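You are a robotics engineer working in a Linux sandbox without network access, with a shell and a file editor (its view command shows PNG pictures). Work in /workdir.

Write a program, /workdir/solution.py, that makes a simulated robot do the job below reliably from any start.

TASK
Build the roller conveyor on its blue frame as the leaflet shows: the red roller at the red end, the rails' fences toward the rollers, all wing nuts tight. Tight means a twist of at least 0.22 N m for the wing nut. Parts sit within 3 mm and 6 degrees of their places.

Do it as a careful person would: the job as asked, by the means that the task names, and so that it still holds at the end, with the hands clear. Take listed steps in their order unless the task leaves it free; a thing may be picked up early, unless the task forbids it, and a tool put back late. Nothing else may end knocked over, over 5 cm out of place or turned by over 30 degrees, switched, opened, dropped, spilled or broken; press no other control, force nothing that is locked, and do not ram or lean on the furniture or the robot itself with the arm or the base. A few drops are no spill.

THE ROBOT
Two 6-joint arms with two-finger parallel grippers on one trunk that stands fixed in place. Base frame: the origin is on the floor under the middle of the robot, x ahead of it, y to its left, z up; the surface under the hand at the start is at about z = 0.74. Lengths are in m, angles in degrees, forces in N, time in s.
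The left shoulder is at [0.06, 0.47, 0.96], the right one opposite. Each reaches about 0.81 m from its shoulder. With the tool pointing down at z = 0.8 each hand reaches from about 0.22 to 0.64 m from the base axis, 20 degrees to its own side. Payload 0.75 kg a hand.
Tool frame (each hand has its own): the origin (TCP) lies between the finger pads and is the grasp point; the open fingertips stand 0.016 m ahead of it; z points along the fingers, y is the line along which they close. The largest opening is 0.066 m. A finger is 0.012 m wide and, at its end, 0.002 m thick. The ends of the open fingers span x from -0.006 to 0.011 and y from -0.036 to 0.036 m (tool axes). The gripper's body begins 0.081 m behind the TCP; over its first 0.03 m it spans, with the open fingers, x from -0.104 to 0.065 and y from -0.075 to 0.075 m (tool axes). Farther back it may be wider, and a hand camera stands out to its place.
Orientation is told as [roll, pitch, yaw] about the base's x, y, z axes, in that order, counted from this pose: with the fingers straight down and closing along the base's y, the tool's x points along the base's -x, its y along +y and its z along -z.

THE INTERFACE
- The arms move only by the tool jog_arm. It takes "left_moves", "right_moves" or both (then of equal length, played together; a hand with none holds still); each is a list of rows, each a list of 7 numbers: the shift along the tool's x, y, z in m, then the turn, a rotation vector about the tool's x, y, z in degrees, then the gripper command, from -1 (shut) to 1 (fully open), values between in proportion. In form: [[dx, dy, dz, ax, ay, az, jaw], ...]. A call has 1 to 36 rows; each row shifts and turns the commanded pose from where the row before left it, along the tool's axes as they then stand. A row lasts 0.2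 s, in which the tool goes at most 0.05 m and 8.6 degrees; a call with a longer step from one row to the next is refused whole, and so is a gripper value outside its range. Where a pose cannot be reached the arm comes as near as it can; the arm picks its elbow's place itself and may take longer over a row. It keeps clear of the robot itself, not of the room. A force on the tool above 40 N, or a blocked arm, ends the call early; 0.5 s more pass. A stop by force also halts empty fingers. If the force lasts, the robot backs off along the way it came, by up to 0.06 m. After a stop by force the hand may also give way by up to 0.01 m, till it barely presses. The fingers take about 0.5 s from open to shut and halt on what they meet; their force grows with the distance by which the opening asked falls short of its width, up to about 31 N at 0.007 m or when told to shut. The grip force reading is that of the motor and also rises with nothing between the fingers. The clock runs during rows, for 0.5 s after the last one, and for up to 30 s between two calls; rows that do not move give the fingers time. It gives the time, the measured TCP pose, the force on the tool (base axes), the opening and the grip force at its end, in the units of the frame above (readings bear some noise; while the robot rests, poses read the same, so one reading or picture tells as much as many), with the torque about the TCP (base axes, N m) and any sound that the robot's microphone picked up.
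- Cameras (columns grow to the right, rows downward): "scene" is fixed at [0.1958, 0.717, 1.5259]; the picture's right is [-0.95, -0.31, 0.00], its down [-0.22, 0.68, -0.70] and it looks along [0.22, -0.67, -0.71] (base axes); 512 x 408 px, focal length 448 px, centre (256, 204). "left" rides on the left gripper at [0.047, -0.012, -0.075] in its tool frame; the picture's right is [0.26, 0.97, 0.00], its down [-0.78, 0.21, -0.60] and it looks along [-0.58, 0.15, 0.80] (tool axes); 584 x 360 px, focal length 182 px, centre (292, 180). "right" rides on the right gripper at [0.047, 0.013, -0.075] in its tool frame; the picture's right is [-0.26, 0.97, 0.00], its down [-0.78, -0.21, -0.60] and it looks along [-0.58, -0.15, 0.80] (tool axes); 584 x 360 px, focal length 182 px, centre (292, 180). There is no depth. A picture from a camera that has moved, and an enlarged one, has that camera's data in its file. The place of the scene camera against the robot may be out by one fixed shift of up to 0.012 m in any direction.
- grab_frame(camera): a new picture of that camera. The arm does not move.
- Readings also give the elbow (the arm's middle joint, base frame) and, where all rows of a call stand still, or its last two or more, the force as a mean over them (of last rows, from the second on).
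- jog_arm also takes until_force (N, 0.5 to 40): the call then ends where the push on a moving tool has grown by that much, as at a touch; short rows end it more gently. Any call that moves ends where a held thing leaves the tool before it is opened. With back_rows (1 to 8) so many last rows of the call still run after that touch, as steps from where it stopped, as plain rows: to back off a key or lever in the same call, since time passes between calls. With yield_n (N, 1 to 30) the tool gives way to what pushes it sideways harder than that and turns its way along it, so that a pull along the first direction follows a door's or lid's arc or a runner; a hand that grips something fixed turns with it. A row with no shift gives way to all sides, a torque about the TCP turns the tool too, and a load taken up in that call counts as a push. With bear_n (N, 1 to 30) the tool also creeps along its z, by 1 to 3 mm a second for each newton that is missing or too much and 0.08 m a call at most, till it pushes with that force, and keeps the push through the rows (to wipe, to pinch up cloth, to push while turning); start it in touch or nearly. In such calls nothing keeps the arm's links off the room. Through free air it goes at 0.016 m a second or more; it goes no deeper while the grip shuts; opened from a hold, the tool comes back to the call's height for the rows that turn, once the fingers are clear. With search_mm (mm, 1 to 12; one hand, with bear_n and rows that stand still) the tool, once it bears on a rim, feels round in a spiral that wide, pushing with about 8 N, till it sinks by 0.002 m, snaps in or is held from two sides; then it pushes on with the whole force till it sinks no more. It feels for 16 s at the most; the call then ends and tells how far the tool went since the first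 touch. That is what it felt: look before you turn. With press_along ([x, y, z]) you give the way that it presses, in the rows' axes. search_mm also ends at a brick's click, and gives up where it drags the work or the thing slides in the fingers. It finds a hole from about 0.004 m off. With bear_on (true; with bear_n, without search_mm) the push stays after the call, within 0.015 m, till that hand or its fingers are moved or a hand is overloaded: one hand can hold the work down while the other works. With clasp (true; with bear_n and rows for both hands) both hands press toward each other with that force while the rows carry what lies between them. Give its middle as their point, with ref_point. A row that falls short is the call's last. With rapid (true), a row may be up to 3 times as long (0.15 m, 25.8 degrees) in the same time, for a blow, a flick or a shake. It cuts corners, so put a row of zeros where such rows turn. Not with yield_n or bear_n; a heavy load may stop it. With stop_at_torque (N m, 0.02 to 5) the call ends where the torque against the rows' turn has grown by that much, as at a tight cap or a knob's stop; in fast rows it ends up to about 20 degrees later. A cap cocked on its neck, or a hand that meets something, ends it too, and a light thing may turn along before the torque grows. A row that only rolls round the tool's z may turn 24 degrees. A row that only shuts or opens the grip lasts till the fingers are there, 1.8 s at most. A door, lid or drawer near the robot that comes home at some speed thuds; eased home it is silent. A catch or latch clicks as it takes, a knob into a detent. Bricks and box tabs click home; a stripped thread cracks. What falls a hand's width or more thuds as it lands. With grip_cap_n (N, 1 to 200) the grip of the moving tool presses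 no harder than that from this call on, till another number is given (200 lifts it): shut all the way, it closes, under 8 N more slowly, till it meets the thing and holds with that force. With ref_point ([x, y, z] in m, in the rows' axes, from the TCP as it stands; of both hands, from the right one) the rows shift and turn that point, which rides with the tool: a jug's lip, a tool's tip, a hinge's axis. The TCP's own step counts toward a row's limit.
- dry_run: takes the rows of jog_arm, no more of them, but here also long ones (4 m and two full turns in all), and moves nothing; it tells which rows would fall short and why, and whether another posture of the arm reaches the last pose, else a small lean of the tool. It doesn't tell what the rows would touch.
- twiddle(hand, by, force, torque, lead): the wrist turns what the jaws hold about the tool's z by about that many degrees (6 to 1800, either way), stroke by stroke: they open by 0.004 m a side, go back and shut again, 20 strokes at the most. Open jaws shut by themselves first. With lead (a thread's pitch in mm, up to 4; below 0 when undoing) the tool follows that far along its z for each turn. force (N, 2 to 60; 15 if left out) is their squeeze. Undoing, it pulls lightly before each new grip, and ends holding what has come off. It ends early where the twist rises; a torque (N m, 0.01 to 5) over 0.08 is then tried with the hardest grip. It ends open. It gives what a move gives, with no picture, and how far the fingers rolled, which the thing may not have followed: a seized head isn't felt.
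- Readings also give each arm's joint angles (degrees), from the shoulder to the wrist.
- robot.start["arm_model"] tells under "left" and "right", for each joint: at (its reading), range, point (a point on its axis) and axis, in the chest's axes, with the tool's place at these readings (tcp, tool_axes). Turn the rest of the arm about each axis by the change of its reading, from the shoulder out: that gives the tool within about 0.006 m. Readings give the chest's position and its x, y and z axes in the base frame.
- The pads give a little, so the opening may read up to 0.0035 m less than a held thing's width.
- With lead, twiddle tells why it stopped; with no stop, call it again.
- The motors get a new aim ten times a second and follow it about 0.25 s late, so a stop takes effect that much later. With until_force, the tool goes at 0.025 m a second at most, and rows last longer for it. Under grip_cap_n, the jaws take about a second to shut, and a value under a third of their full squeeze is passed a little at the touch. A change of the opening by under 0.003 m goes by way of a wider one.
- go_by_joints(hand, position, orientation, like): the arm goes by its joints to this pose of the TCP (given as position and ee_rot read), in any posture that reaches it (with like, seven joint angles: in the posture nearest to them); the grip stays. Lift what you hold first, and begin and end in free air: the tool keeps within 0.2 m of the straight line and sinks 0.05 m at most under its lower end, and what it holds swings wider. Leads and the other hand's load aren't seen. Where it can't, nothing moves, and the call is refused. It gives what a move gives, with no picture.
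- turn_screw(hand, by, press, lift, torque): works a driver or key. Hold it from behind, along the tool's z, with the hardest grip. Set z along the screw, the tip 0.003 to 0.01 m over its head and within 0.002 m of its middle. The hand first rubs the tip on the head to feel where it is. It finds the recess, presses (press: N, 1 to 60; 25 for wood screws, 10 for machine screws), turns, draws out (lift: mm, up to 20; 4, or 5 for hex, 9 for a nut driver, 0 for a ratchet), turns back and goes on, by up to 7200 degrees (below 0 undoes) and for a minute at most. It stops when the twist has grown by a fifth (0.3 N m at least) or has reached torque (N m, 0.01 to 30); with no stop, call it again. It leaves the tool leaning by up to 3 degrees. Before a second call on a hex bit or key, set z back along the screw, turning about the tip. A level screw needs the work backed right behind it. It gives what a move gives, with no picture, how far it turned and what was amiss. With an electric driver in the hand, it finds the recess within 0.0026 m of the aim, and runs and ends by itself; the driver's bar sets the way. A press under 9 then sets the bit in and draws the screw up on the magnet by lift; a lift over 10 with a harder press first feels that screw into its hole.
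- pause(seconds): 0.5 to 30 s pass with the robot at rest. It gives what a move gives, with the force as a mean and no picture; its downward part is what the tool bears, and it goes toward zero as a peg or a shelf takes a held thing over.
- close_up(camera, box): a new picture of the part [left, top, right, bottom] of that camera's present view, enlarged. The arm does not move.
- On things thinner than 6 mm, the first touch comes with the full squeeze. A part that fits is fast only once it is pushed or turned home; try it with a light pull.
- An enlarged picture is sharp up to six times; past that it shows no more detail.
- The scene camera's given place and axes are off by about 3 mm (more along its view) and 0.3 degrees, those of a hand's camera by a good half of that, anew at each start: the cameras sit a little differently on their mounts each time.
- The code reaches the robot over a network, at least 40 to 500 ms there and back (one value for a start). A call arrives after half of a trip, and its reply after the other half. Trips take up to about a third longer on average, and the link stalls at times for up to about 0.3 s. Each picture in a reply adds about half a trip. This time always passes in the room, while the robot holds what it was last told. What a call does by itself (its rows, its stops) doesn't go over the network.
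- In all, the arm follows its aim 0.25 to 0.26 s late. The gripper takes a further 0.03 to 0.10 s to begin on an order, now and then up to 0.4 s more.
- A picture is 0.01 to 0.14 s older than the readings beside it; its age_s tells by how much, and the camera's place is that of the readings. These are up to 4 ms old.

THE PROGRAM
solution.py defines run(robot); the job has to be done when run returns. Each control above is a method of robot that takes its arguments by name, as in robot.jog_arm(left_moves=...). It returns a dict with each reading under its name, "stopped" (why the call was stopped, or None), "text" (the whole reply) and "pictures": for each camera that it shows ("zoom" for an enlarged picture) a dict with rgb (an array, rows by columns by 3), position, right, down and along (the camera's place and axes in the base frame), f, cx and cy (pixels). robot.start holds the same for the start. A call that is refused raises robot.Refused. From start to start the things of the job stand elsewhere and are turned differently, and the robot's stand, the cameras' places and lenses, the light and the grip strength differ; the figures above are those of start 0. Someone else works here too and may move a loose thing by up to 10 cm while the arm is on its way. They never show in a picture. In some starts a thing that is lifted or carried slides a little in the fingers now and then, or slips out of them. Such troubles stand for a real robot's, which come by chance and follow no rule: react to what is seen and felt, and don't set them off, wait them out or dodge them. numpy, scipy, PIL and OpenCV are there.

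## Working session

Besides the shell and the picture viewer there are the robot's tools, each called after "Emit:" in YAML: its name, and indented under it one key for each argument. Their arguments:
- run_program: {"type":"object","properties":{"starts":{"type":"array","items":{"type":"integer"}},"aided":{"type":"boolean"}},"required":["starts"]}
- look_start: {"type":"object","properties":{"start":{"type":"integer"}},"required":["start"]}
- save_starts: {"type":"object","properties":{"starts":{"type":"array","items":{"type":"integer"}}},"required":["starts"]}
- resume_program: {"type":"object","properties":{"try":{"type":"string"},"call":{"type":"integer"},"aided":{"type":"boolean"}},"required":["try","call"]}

Start 0 reads:
clock: 0.0
left_position: [0.2804, 0.0713, 1.0534]
left_ee_rot: [1.2, 0.7, -0.2]
left_ft_force: [0.2, 0.5, -0.2]
left_moment: [-0.02, -0.03, -0.01]
left_opening: 0.0657
left_finger_force: 0.0
left_joint angles: [61.1, 20.8, 0.0, 62.6, 0.1, 97.9, 60.8]
left_elbow: [0.14, 0.3279, 1.2201]
right_position: [0.3199, -0.1493, 1.0411]
right_ee_rot: [-0.9, 0.8, 0.3]
right_ft_force: [1.0, 0.4, 0.5]
right_moment: [-0.03, 0.01, 0.02]
right_opening: 0.0661
right_finger_force: 0.1
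right_joint angles: [50.9, 11.2, 0.0, 79.1, 0.0, 90.9, 50.6]
right_elbow: [0.1353, -0.3796, 1.2438]
chest position: [0.0, -0.0002, 0.9601]
chest axes: [[1.0, 0.0, 0.0], [0.0, 1.0, 0.0], [0.0, 0.0, 1.0]]
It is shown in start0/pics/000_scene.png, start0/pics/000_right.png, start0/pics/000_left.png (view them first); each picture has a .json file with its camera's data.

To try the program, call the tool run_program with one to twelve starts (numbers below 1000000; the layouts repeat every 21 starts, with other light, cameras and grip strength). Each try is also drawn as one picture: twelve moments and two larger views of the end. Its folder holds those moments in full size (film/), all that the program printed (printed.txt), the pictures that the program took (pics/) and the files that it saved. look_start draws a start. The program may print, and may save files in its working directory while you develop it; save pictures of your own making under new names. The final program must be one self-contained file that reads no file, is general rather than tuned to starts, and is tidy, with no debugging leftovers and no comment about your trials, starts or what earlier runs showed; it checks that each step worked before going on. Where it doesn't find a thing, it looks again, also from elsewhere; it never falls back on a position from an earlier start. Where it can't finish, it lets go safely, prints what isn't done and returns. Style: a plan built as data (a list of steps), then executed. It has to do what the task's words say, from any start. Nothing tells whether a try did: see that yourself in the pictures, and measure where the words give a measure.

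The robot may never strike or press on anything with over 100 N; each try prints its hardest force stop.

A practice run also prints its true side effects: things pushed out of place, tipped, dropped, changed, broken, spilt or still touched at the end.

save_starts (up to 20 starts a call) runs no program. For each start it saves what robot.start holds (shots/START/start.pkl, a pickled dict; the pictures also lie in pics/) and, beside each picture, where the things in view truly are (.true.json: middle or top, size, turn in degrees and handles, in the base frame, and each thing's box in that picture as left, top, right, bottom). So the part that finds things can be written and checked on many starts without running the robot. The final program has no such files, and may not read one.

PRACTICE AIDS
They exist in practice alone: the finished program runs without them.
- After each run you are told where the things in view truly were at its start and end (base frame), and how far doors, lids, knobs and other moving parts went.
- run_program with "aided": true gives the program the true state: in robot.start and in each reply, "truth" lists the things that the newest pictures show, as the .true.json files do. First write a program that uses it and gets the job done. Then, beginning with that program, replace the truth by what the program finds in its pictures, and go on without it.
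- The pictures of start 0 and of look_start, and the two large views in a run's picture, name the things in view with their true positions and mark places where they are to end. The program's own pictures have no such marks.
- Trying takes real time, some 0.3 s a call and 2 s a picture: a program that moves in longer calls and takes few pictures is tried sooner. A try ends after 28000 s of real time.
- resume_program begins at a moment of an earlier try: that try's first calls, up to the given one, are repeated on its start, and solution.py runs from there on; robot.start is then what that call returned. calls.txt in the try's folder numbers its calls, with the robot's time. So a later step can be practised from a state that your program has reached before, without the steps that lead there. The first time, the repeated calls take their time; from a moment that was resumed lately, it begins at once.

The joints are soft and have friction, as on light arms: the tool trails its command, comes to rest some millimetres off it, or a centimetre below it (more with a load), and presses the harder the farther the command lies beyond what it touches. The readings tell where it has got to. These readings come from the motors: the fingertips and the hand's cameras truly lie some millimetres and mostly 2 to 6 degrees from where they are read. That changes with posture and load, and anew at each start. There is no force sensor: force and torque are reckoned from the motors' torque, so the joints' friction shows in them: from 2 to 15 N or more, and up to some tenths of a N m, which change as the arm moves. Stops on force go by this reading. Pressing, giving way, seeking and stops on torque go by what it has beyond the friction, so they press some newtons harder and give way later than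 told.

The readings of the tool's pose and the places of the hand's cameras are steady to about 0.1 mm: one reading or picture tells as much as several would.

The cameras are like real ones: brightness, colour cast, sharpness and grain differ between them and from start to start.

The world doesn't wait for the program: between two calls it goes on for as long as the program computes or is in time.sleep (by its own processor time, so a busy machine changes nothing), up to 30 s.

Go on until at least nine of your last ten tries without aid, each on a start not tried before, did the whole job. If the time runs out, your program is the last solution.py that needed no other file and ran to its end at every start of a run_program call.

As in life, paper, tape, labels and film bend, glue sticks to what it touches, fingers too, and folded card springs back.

```bash
cd /workdir; ls -laR . | head -50; cat start0/pics/*.json; nproc; free -g; python3 -c "import cv2, scipy, numpy; print(cv2.__version__, scipy.__version__, numpy.__version__)"; python3 --version; pip list 2>/dev/null
```

```text
.:
total 16
drwxr-xr-x  4 agent agent 4096 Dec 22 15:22 .
drwxr-xr-x 22 root  root  4096 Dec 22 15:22 ..
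drwxr-xr-x  2 agent agent 4096 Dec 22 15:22 pics
drwxr-xr-x  3 agent agent 4096 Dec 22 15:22 start0

./pics:
total 8
drwxr-xr-x 2 agent agent 4096 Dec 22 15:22 .
drwxr-xr-x 4 agent agent 4096 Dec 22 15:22 ..

./start0:
total 12
drwxr-xr-x 3 agent agent 4096 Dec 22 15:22 .
drwxr-xr-x 4 agent agent 4096 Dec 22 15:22 ..
drwxr-xr-x 2 agent agent 4096 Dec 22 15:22 pics

./start0/pics:
total 952
drwxr-xr-x 2 agent agent   4096 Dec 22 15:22 .
drwxr-xr-x 3 agent agent   4096 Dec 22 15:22 ..
-rw-r--r-- 1 agent agent    197 Jan  1  1970 000_left.json
-rw-r--r-- 1 agent agent 305728 Jan  1  1970 000_left.png
-rw-r--r-- 1 agent agent    200 Jan  1  1970 000_right.json
-rw-r--r-- 1 agent agent 304452 Jan  1  1970 000_right.png
-rw-r--r-- 1 agent agent    197 Jan  1  1970 000_scene.json
-rw-r--r-- 1 agent agent 338971 Jan  1  1970 000_scene.png
{"position": [0.2338, 0.0574, 1.1295], "right": [-0.2526, 0.9673, 0.0223], "down": [0.7824, 0.1907, 0.5928], "along": [0.5692, 0.1672, -0.805], "f": 182.3, "cx": 292.0, "cy": 180.0, "age_s": 0.053}{"position": [0.2739, -0.136, 1.1161], "right": [0.2512, 0.9677, -0.0192], "down": [0.7835, -0.1917, 0.5911], "along": [0.5684, -0.1636, -0.8064], "f": 182.3, "cx": 292.0, "cy": 180.0, "age_s": 0.046}{"position": [0.1958, 0.717, 1.5259], "right": [-0.9496, -0.3134, 0.0], "down": [-0.2231, 0.6759, -0.7024], "along": [0.2201, -0.667, -0.7118], "f": 448.4, "cx": 256.0, "cy": 204.0, "age_s": 0.032}2
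               total        used        free      shared  buff/cache   available
Mem:               3           0           3           0           0           3
Swap:              0           0           0
4.12.0 1.16.1 2.3.5
Python 3.13.15
```

View /workdir/start0/pics/000_scene.png

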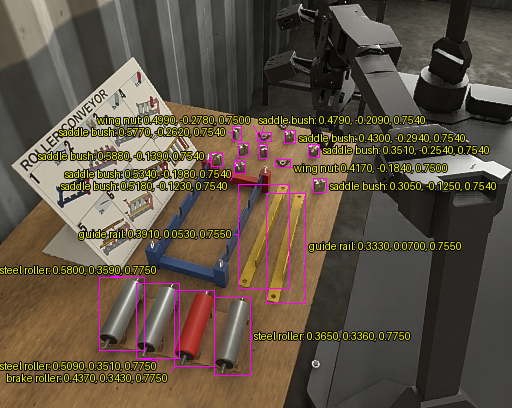

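View /workdir/start0/pics/000_right.png

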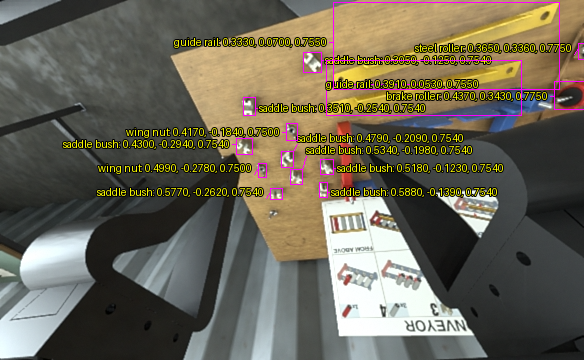

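View /workdir/start0/pics/000_left.png

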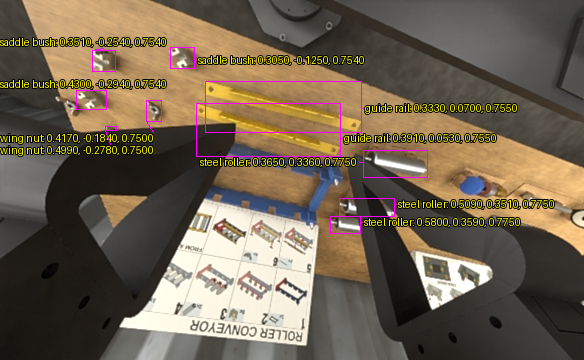

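Emit:
save_starts:
  starts: [0,1,2,3,4,5,6,7,8,9,10,11,12,13,14,15,16,17,18,19]

```text
shots/0: start.pkl, pics/000_scene.true.json, pics/000_right.true.json, pics/000_left.true.json
shots/1: start.pkl, pics/000_scene.true.json, pics/000_right.true.json, pics/000_left.true.json
shots/2: start.pkl, pics/000_scene.true.json, pics/000_right.true.json, pics/000_left.true.json
shots/3: start.pkl, pics/000_scene.true.json, pics/000_right.true.json, pics/000_left.true.json
shots/4: start.pkl, pics/000_scene.true.json, pics/000_right.true.json, pics/000_left.true.json
shots/5: start.pkl, pics/000_scene.true.json, pics/000_right.true.json, pics/000_left.true.json
shots/6: start.pkl, pics/000_scene.true.json, pics/000_right.true.json, pics/000_left.true.json
shots/7: start.pkl, pics/000_scene.true.json, pics/000_right.true.json, pics/000_left.true.json
shots/8: start.pkl, pics/000_scene.true.json, pics/000_right.true.json, pics/000_left.true.json
shots/9: start.pkl, pics/000_scene.true.json, pics/000_right.true.json, pics/000_left.true.json
shots/10: start.pkl, pics/000_scene.true.json, pics/000_right.true.json, pics/000_left.true.json
shots/11: start.pkl, pics/000_scene.true.json, pics/000_right.true.json, pics/000_left.true.json
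shots/12: start.pkl, pics/000_scene.true.json, pics/000_right.true.json, pics/000_left.true.json
shots/13: start.pkl, pics/000_scene.true.json, pics/000_right.true.json, pics/000_left.true.json
shots/14: start.pkl, pics/000_scene.true.json, pics/000_right.true.json, pics/000_left.true.json
shots/15: start.pkl, pics/000_scene.true.json, pics/000_right.true.json, pics/000_left.true.json
shots/16: start.pkl, pics/000_scene.true.json, pics/000_right.true.json, pics/000_left.true.json
shots/17: start.pkl, pics/000_scene.true.json, pics/000_right.true.json, pics/000_left.true.json
shots/18: start.pkl, pics/000_scene.true.json, pics/000_right.true.json, pics/000_left.true.json
shots/19: start.pkl, pics/000_scene.true.json, pics/000_right.true.json, pics/000_left.true.json
```

Emit:
look_start:
  start: 0

```text
clock: 0.0
left_position: [0.2804, 0.0713, 1.0534]
left_ee_rot: [1.2, 0.7, -0.2]
left_ft_force: [0.2, 0.5, -0.2]
left_moment: [-0.02, -0.03, -0.01]
left_opening: 0.0657
left_finger_force: 0.0
left_joint angles: [61.1, 20.8, 0.0, 62.6, 0.1, 97.9, 60.8]
left_elbow: [0.14, 0.3279, 1.2201]
right_position: [0.3199, -0.1493, 1.0411]
right_ee_rot: [-0.9, 0.8, 0.3]
right_ft_force: [1.0, 0.4, 0.5]
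right_moment: [-0.03, 0.01, 0.02]
right_opening: 0.0661
right_finger_force: 0.1
right_joint angles: [50.9, 11.2, 0.0, 79.1, 0.0, 90.9, 50.6]
right_elbow: [0.1353, -0.3796, 1.2438]
chest position: [0.0, -0.0002, 0.9601]
chest axes: [[1.0, 0.0, 0.0], [0.0, 1.0, 0.0], [0.0, 0.0, 1.0]]
pictures: runs/002_start0/pics/000_scene.png, runs/002_start0/pics/000_right.png, runs/002_start0/pics/000_left.png
```

```bash
cd /workdir; ls shots/0/pics; cat shots/0/pics/000_scene.true.json; echo; python3 -c "
import pickle
d=pickle.load(open('shots/0/start.pkl','rb'))
for k,v in d.items():
    if k=='pictures':
        for c,p in v.items():
            print(c,{kk:(vv if kk!='rgb' else vv.shape) for kk,vv in p.items()})
    else: print(repr(k),v)
"
```

```text
000_left.json
000_left.png
000_left.true.json
000_right.json
000_right.png
000_right.true.json
000_scene.json
000_scene.png
000_scene.true.json
{"time_s": 0.0, "things": [{"name": "saddle bush", "centre": [0.43, -0.294, 0.754], "size": [0.026, 0.014, 0.028], "yaw": 36.0, "tilt": 0, "foot_top_z": [0.74, 0.767], "box": [284, 130, 295, 143]}, {"name": "saddle bush", "centre": [0.534, -0.198, 0.754], "size": [0.026, 0.014, 0.028], "yaw": 50.0, "tilt": 0, "foot_top_z": [0.74, 0.767], "box": [238, 143, 248, 156]}, {"name": "saddle bush", "centre": [0.479, -0.209, 0.754], "size": [0.026, 0.014, 0.028], "yaw": 124.0, "tilt": 0, "foot_top_z": [0.74, 0.767], "box": [259, 144, 267, 158]}, {"name": "saddle bush", "centre": [0.305, -0.125, 0.754], "size": [0.026, 0.014, 0.028], "yaw": -143.0, "tilt": 0, "foot_top_z": [0.74, 0.767], "box": [313, 178, 326, 192]}, {"name": "saddle bush", "centre": [0.518, -0.123, 0.754], "size": [0.026, 0.014, 0.028], "yaw": -145.0, "tilt": 0, "foot_top_z": [0.74, 0.767], "box": [234, 161, 245, 173]}, {"name": "saddle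 bush", "centre": [0.577, -0.262, 0.754], "size": [0.026, 0.014, 0.028], "yaw": 82.0, "tilt": 0, "foot_top_z": [0.74, 0.767], "box": [232, 126, 241, 140]}, {"name": "saddle bush", "centre": [0.351, -0.254, 0.754], "size": [0.026, 0.014, 0.028], "yaw": 166.0, "tilt": 0, "foot_top_z": [0.74, 0.767], "box": [308, 144, 319, 157]}, {"name": "saddle bush", "centre": [0.588, -0.139, 0.754], "size": [0.026, 0.014, 0.028], "yaw": -17.0, "tilt": 0, "foot_top_z": [0.74, 0.767], "box": [211, 152, 222, 166]}, {"name": "steel roller", "centre": [0.365, 0.336, 0.775], "size": [0.04, 0.156, 0.04], "yaw": 6.0, "tilt": 0, "foot_top_z": [0.755, 0.795], "box": [214, 297, 250, 375]}, {"name": "steel roller", "centre": [0.58, 0.359, 0.775], "size": [0.04, 0.156, 0.04], "yaw": 6.0, "tilt": 0, "foot_top_z": [0.755, 0.795], "box": [99, 277, 144, 350]}, {"name": "steel roller", "centre": [0.509, 0.351, 0.775], "size": [0.04, 0.156, 0.04], "yaw": 6.0, "tilt": 0, "foot_top_z": [0.755, 0.795], "box": [136, 283, 179, 358]}, {"name": "brake roller", "centre": [0.437, 0.343, 0.775], "size": [0.04, 0.156, 0.04], "yaw": 6.0, "tilt": 0, "foot_top_z": [0.755, 0.795], "box": [174, 290, 214, 366]}, {"name": "guide rail", "centre": [0.391, 0.053, 0.755], "size": [0.32, 0.024, 0.03], "yaw": -90.0, "tilt": 0, "foot_top_z": [0.74, 0.77], "box": [238, 184, 289, 288]}, {"name": "guide rail", "centre": [0.333, 0.07, 0.755], "size": [0.32, 0.024, 0.03], "yaw": -86.0, "tilt": 0, "foot_top_z": [0.74, 0.77], "box": [266, 193, 305, 303]}, {"name": "wing nut", "centre": [0.417, -0.184, 0.75], "size": [0.039, 0.017, 0.02], "yaw": -162.0, "tilt": 0, "foot_top_z": [0.74, 0.76], "box": [275, 159, 290, 167]}, {"name": "wing nut", "centre": [0.499, -0.278, 0.75], "size": [0.039, 0.017, 0.02], "yaw": 4.0, "tilt": 0, "foot_top_z":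 [0.74, 0.76], "box": [257, 132, 271, 141]}]}
'stopped' None
'text' clock: 0.0
left_position: [0.2804, 0.0713, 1.0534]
left_ee_rot: [1.2, 0.7, -0.2]
left_ft_force: [0.2, 0.5, -0.2]
left_moment: [-0.02, -0.03, -0.01]
left_opening: 0.0657
left_finger_force: 0.0
left_joint angles: [61.1, 20.8, 0.0, 62.6, 0.1, 97.9, 60.8]
left_elbow: [0.14, 0.3279, 1.2201]
right_position: [0.3199, -0.1493, 1.0411]
right_ee_rot: [-0.9, 0.8, 0.3]
right_ft_force: [1.0, 0.4, 0.5]
right_moment: [-0.03, 0.01, 0.02]
right_opening: 0.0661
right_finger_force: 0.1
right_joint angles: [50.9, 11.2, 0.0, 79.1, 0.0, 90.9, 50.6]
right_elbow: [0.1353, -0.3796, 1.2438]
chest position: [0.0, -0.0002, 0.9601]
chest axes: [[1.0, 0.0, 0.0], [0.0, 1.0, 0.0], [0.0, 0.0, 1.0]]
'clock' 0.0
'left_position' [0.2804, 0.0713, 1.0534]
'left_ee_rot' [1.2, 0.7, -0.2]
'left_ft_force' [0.2, 0.5, -0.2]
'left_moment' [-0.02, -0.03, -0.01]
'left_opening' 0.0657
'left_finger_force' 0.0
'left_joint angles' [61.1, 20.8, 0.0, 62.6, 0.1, 97.9, 60.8]
'left_elbow' [0.14, 0.3279, 1.2201]
'right_position' [0.3199, -0.1493, 1.0411]
'right_ee_rot' [-0.9, 0.8, 0.3]
'right_ft_force' [1.0, 0.4, 0.5]
'right_moment' [-0.03, 0.01, 0.02]
'right_opening' 0.0661
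'right_finger_force' 0.1
'right_joint angles' [50.9, 11.2, 0.0, 79.1, 0.0, 90.9, 50.6]
'right_elbow' [0.1353, -0.3796, 1.2438]
'chest position' [0.0, -0.0002, 0.9601]
'chest axes' [[1.0, 0.0, 0.0], [0.0, 1.0, 0.0], [0.0, 0.0, 1.0]]
scene {'position': array([0.1958, 0.717 , 1.5259]), 'right': array([-0.9496, -0.3134,  0.    ]), 'down': array([-0.2231,  0.6759, -0.7024]), 'along': array([ 0.2201, -0.667 , -0.7118]), 'f': 448.4, 'cx': 256.0, 'cy': 204.0, 'age_s': 0.032, 'rgb': (408, 512, 3)}
right {'position': array([ 0.2739, -0.136 ,  1.1161]), 'right': array([ 0.2512,  0.9677, -0.0192]), 'down': array([ 0.7835, -0.1917,  0.5911]), 'along': array([ 0.5684, -0.1636, -0.8064]), 'f': 182.3, 'cx': 292.0, 'cy': 180.0, 'age_s': 0.046, 'rgb': (360, 584, 3)}
left {'position': array([0.2338, 0.0574, 1.1295]), 'right': array([-0.2526,  0.9673,  0.0223]), 'down': array([0.7824, 0.1907, 0.5928]), 'along': array([ 0.5692,  0.1672, -0.805 ]), 'f': 182.3, 'cx': 292.0, 'cy': 180.0, 'age_s': 0.053, 'rgb': (360, 584, 3)}
'arm_model' {'left': {'at': [61.06, 20.84, 0.0, 62.64, 0.05, 97.91, 60.8], 'range': [[-175.0, 175.0], [-104.0, 70.0], [0.0, 0.0], [2.0, 178.0], [-175.0, 175.0], [-105.0, 126.0], [-175.0, 175.0]], 'point': [[0.06, 0.47, -0.0481], [0.06, 0.47, 0.0], [0.06, 0.47, 0.0], [0.1386, 0.3279, 0.2592], [0.2348, 0.154, 0.2819], [0.2828, 0.0671, 0.2932], [0.2815, 0.0692, 0.1885]], 'axis': [[0.0, 0.0, -1.0], [0.8751, 0.484, 0.0], [0.0, 0.0, 0.0], [0.8751, 0.484, 0.0], [-0.4808, 0.8694, -0.1134], [0.8751, 0.4839, -0.0009], [0.0126, -0.0209, 0.9997]], 'slides': [False, False, False, False, False, False, False], 'tcp': [0.2804, 0.0712, 0.0935], 'tool_axes': [[-0.9999, 0.0036, 0.0118], [0.0039, 0.9998, 0.0208], [-0.0118, 0.0209, -0.9997]]}, 'right': {'at': [50.95, 11.25, 0.0, 79.1, 0.02, 90.89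, 50.63], 'range': [[-175.0, 175.0], [-104.0, 70.0], [0.0, 0.0], [2.0, 178.0], [-175.0, 175.0], [-105.0, 126.0], [-175.0, 175.0]], 'point': [[0.06, -0.47, -0.048], [0.06, -0.47, 0.0], [0.06, -0.47, 0.0], [0.1337, -0.3792, 0.2826], [0.2597, -0.2239, 0.2814], [0.3227, -0.1462, 0.2808], [0.3212, -0.148, 0.1761]], 'axis': [[0.0, 0.0, 1.0], [-0.7766, 0.63, 0.0], [0.0, 0.0, 0.0], [-0.7766, 0.63, 0.0], [0.63, 0.7765, -0.006], [-0.7766, 0.63, 0.0004], [-0.0139, -0.0165, -0.9998]], 'slides': [False, False, False, False, False, False, False], 'tcp': [0.32, -0.1495, 0.0811], 'tool_axes': [[-0.9999, -0.0046, 0.0132], [-0.0048, 0.9999, -0.0165], [-0.0131, -0.0165, -0.9998]]}}
```

```bash
cd /workdir; cat > solution.py <<'EOF'
def run(robot):
    for box in ([10,50,190,270],[15,130,105,220],[80,55,170,145],[40,180,130,270],[100,120,190,210],[135,150,315,310],[140,220,230,300],[200,150,290,230],[200,110,340,200],[90,265,260,385]):
        r=robot.close_up(camera='scene',box=box)
        print(r['text'], r['pictures']['zoom']['rgb'].shape)
    for box in ([110,190,330,350],[200,200,330,280],[200,260,330,340],[120,190,240,290],[120,250,240,340]):
        r=robot.close_up(camera='left',box=box)
        print(r['text'], r['pictures']['zoom']['rgb'].shape)
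    for box in ([310,190,470,345],[315,195,415,270],[325,250,425,325]):
        r=robot.close_up(camera='right',box=box)
        print(r['text'], r['pictures']['zoom']['rgb'].shape)
    print({k:v for k,v in r['pictures']['zoom'].items() if k!='rgb'})
    print(r.keys())
    print([a for a in dir(robot) if not a.startswith('_')])
EOF
python3 -c "
from PIL import Image
ims=[Image.open(f'shots/{i}/pics/000_scene.png') for i in range(20)]
for k in range(2):
    W=Image.new('RGB',(512*4,408*3))
    for i,im in enumerate(ims[k*12:k*12+12]): W.paste(im,((i%4)*512,(i//4)*408))
    W.save(f'/tmp/m{k}.png')
"
```

```text
(no output)
```

Emit:
run_program:
  starts: [0]
  aided: true

```text
start 0: the program ran to its end; ended at 1 s after 18 calls; force stops 0; side effects: none; picture: runs/003_start0/film.png
truly, at the start (base frame, m): saddle bush middle [0.43, -0.294, 0.754], turned 36.0 degrees; saddle bush middle [0.534, -0.198, 0.754], turned 50.0 degrees; saddle bush middle [0.479, -0.209, 0.754], turned 124.0 degrees; saddle bush middle [0.305, -0.125, 0.754], turned -143.0 degrees; saddle bush middle [0.518, -0.123, 0.754], turned -145.0 degrees; saddle bush middle [0.577, -0.262, 0.754], turned 82.0 degrees; saddle bush middle [0.351, -0.254, 0.754], turned 166.0 degrees; saddle bush middle [0.588, -0.139, 0.754], turned -17.0 degrees; steel roller middle [0.365, 0.336, 0.775], turned 6.0 degrees; steel roller middle [0.58, 0.359, 0.775], turned 6.0 degrees; steel roller middle [0.509, 0.351, 0.775], turned 6.0 degrees; brake roller middle [0.437, 0.343, 0.775], turned 6.0 degrees; guide rail middle [0.391, 0.053, 0.755], turned -90.0 degrees; guide rail middle [0.333, 0.07, 0.755], turned -86.0 degrees; wing nut middle [0.417, -0.184, 0.75], turned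 -162.0 degrees; wing nut middle [0.499, -0.278, 0.75], turned 4.0 degrees
truly, at the end (base frame, m): saddle bush middle [0.43, -0.294, 0.754], turned 36.0 degrees; saddle bush middle [0.534, -0.198, 0.754], turned 50.0 degrees; saddle bush middle [0.479, -0.209, 0.754], turned 124.0 degrees; saddle bush middle [0.305, -0.125, 0.754], turned -143.0 degrees; saddle bush middle [0.518, -0.123, 0.754], turned -145.0 degrees; saddle bush middle [0.577, -0.262, 0.754], turned 82.0 degrees; saddle bush middle [0.351, -0.254, 0.754], turned 166.0 degrees; saddle bush middle [0.588, -0.139, 0.754], turned -17.0 degrees; steel roller middle [0.365, 0.336, 0.775], turned 6.0 degrees; steel roller middle [0.58, 0.359, 0.775], turned 6.0 degrees; steel roller middle [0.509, 0.351, 0.775], turned 6.0 degrees; brake roller middle [0.437, 0.343, 0.775], turned 6.0 degrees; guide rail middle [0.391, 0.053, 0.755], turned -90.0 degrees; guide rail middle [0.333, 0.07, 0.755], turned -86.0 degrees; wing nut middle [0.417, -0.184, 0.75], turned -162.0 degrees; wing nut middle [0.499, -0.278, 0.75], turned 4.0 degrees
1.85 times; it has an f, cx and cy of its own (408, 512, 3)
4.53 times; it has an f, cx and cy of its own (408, 512, 3)
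4.53 times; it has an f, cx and cy of its own (408, 512, 3)
4.53 times; it has an f, cx and cy of its own (408, 512, 3)
4.53 times; it has an f, cx and cy of its own (408, 512, 3)
2.55 times; it has an f, cx and cy of its own (408, 512, 3)
5.10 times; it has an f, cx and cy of its own (408, 512, 3)
5.10 times; it has an f, cx and cy of its own (408, 512, 3)
3.66 times; it has an f, cx and cy of its own (408, 512, 3)
3.01 times; it has an f, cx and cy of its own (408, 512, 3)
2.25 times; it has an f, cx and cy of its own (360, 584, 3)
4.49 times; it has an f, cx and cy of its own (360, 584, 3)
4.49 times; it has an f, cx and cy of its own (360, 584, 3)
3.60 times; it has an f, cx and cy of its own (360, 584, 3)
4.00 times; it has an f, cx and cy of its own (360, 584, 3)
2.32 times; it has an f, cx and cy of its own (360, 584, 3)
4.80 times; it has an f, cx and cy of its own (360, 584, 3)
4.80 times; it has an f, cx and cy of its own (360, 584, 3)
{'position': array([ 0.2738, -0.1361,  1.1161]), 'right': array([ 0.2512,  0.9677, -0.0201]), 'down': array([ 0.7837, -0.1912,  0.5909]), 'along': array([ 0.568 , -0.1642, -0.8065]), 'f': 875.2, 'cx': -106.4, 'cy': -336.0, 'age_s': 0.026}
dict_keys(['stopped', 'text', '4.80 times; it has an f, cx and cy of its own', 'truth', 'pictures'])
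['Refused', 'start']
```

View /tmp/m0.png

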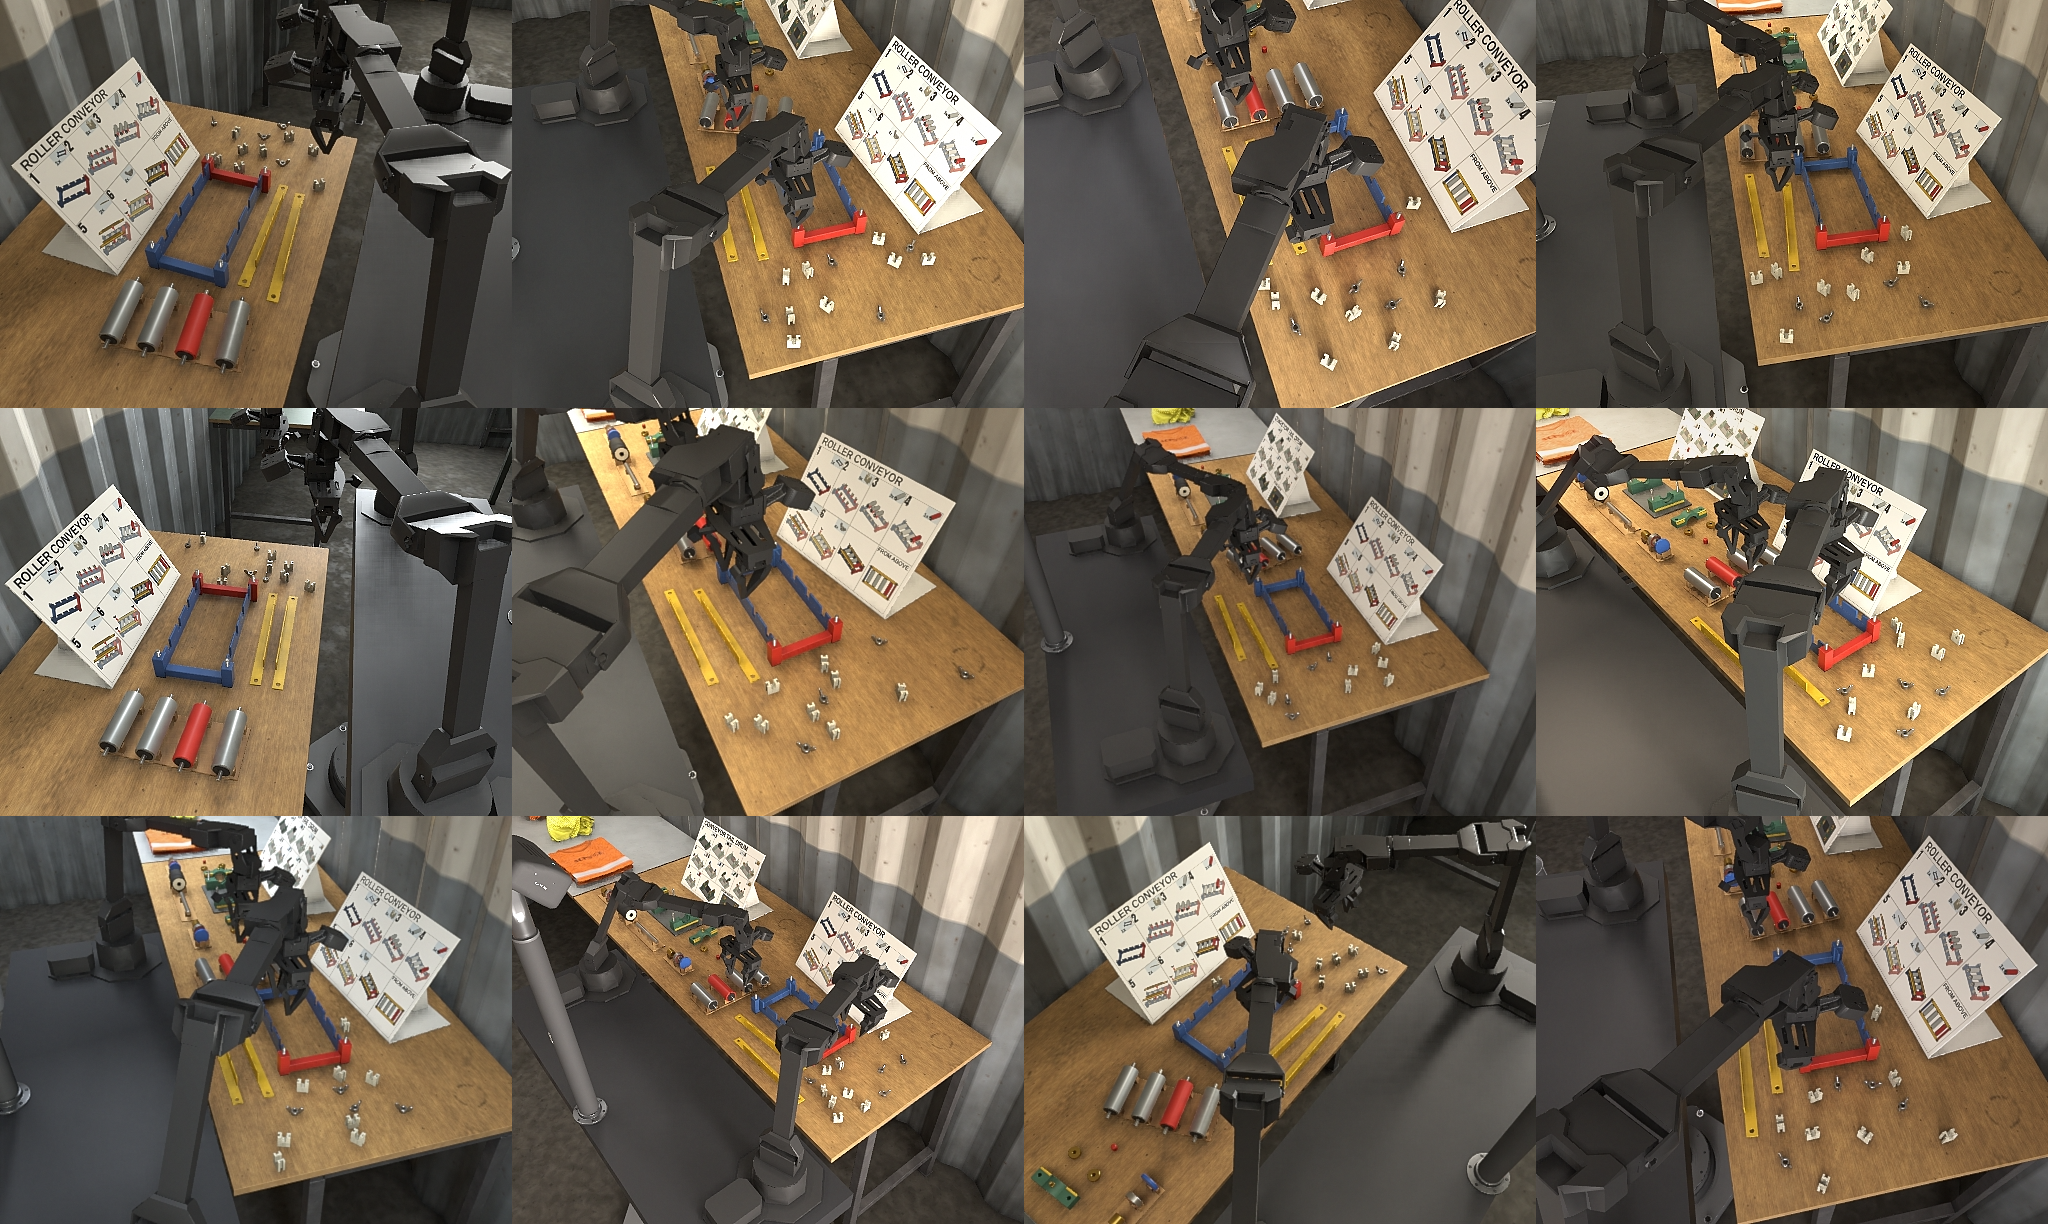

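```bash
cd /workdir; ls runs/003_start0 runs/003_start0/*; cat runs/003_start0/calls.txt | head; cat > mont.py <<'EOF'
import sys
from PIL import Image
def mont(files,out,cols=3,scale=1.0,rot=0):
    ims=[Image.open(f).convert('RGB') for f in files]
    if rot: ims=[i.rotate(rot) for i in ims]
    ims=[i.resize((int(i.width*scale),int(i.height*scale)),Image.LANCZOS) for i in ims]
    w=max(i.width for i in ims);h=max(i.height for i in ims)
    cols=min(cols,len(ims))
    rows=(len(ims)+cols-1)//cols
    W=Image.new('RGB',(w*cols,h*rows))
    for k,im in enumerate(ims): W.paste(im,((k%cols)*w,(k//cols)*h))
    W.save(out)
if __name__=='__main__':
    mont(sys.argv[5:],sys.argv[1],int(sys.argv[2]),float(sys.argv[3]),int(sys.argv[4]))
EOF
cd runs/003_start0/pics; python3 /workdir/mont.py /tmp/a.png 3 1.2 0 $(ls *zoom*.png | head -10); python3 /workdir/mont.py /tmp/b.png 3 1.1 180 $(ls *zoom*.png | tail -8)
```

```text
runs/003_start0/calls.txt
runs/003_start0/film.png
runs/003_start0/printed.txt
runs/003_start0/solution.py

runs/003_start0:
calls.txt
film
film.png
pics
printed.txt
solution.py

runs/003_start0/film:
00_0s.png
01_0s.png
02_0s.png
03_0s.png
04_0s.png
05_0s.png
06_1s.png
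07_1s.png
08_1s.png
09_1s.png
10_1s.png
11_1s.png

runs/003_start0/pics:
000_left.json
000_left.png
000_right.json
000_right.png
000_scene.json
000_scene.png
001_zoom.json
001_zoom.png
002_zoom.json
002_zoom.png
003_zoom.json
003_zoom.png
004_zoom.json
004_zoom.png
005_zoom.json
005_zoom.png
006_zoom.json
006_zoom.png
007_zoom.json
007_zoom.png
008_zoom.json
008_zoom.png
009_zoom.json
009_zoom.png
010_zoom.json
010_zoom.png
011_zoom.json
011_zoom.png
012_zoom.json
012_zoom.png
013_zoom.json
013_zoom.png
014_zoom.json
014_zoom.png
015_zoom.json
015_zoom.png
016_zoom.json
016_zoom.png
017_zoom.json
017_zoom.png
018_zoom.json
018_zoom.png
1 0.1 s close_up
2 0.1 s close_up
3 0.2 s close_up
4 0.3 s close_up
5 0.3 s close_up
6 0.4 s close_up
7 0.5 s close_up
8 0.6 s close_up
9 0.7 s close_up
10 0.7 s close_up
```

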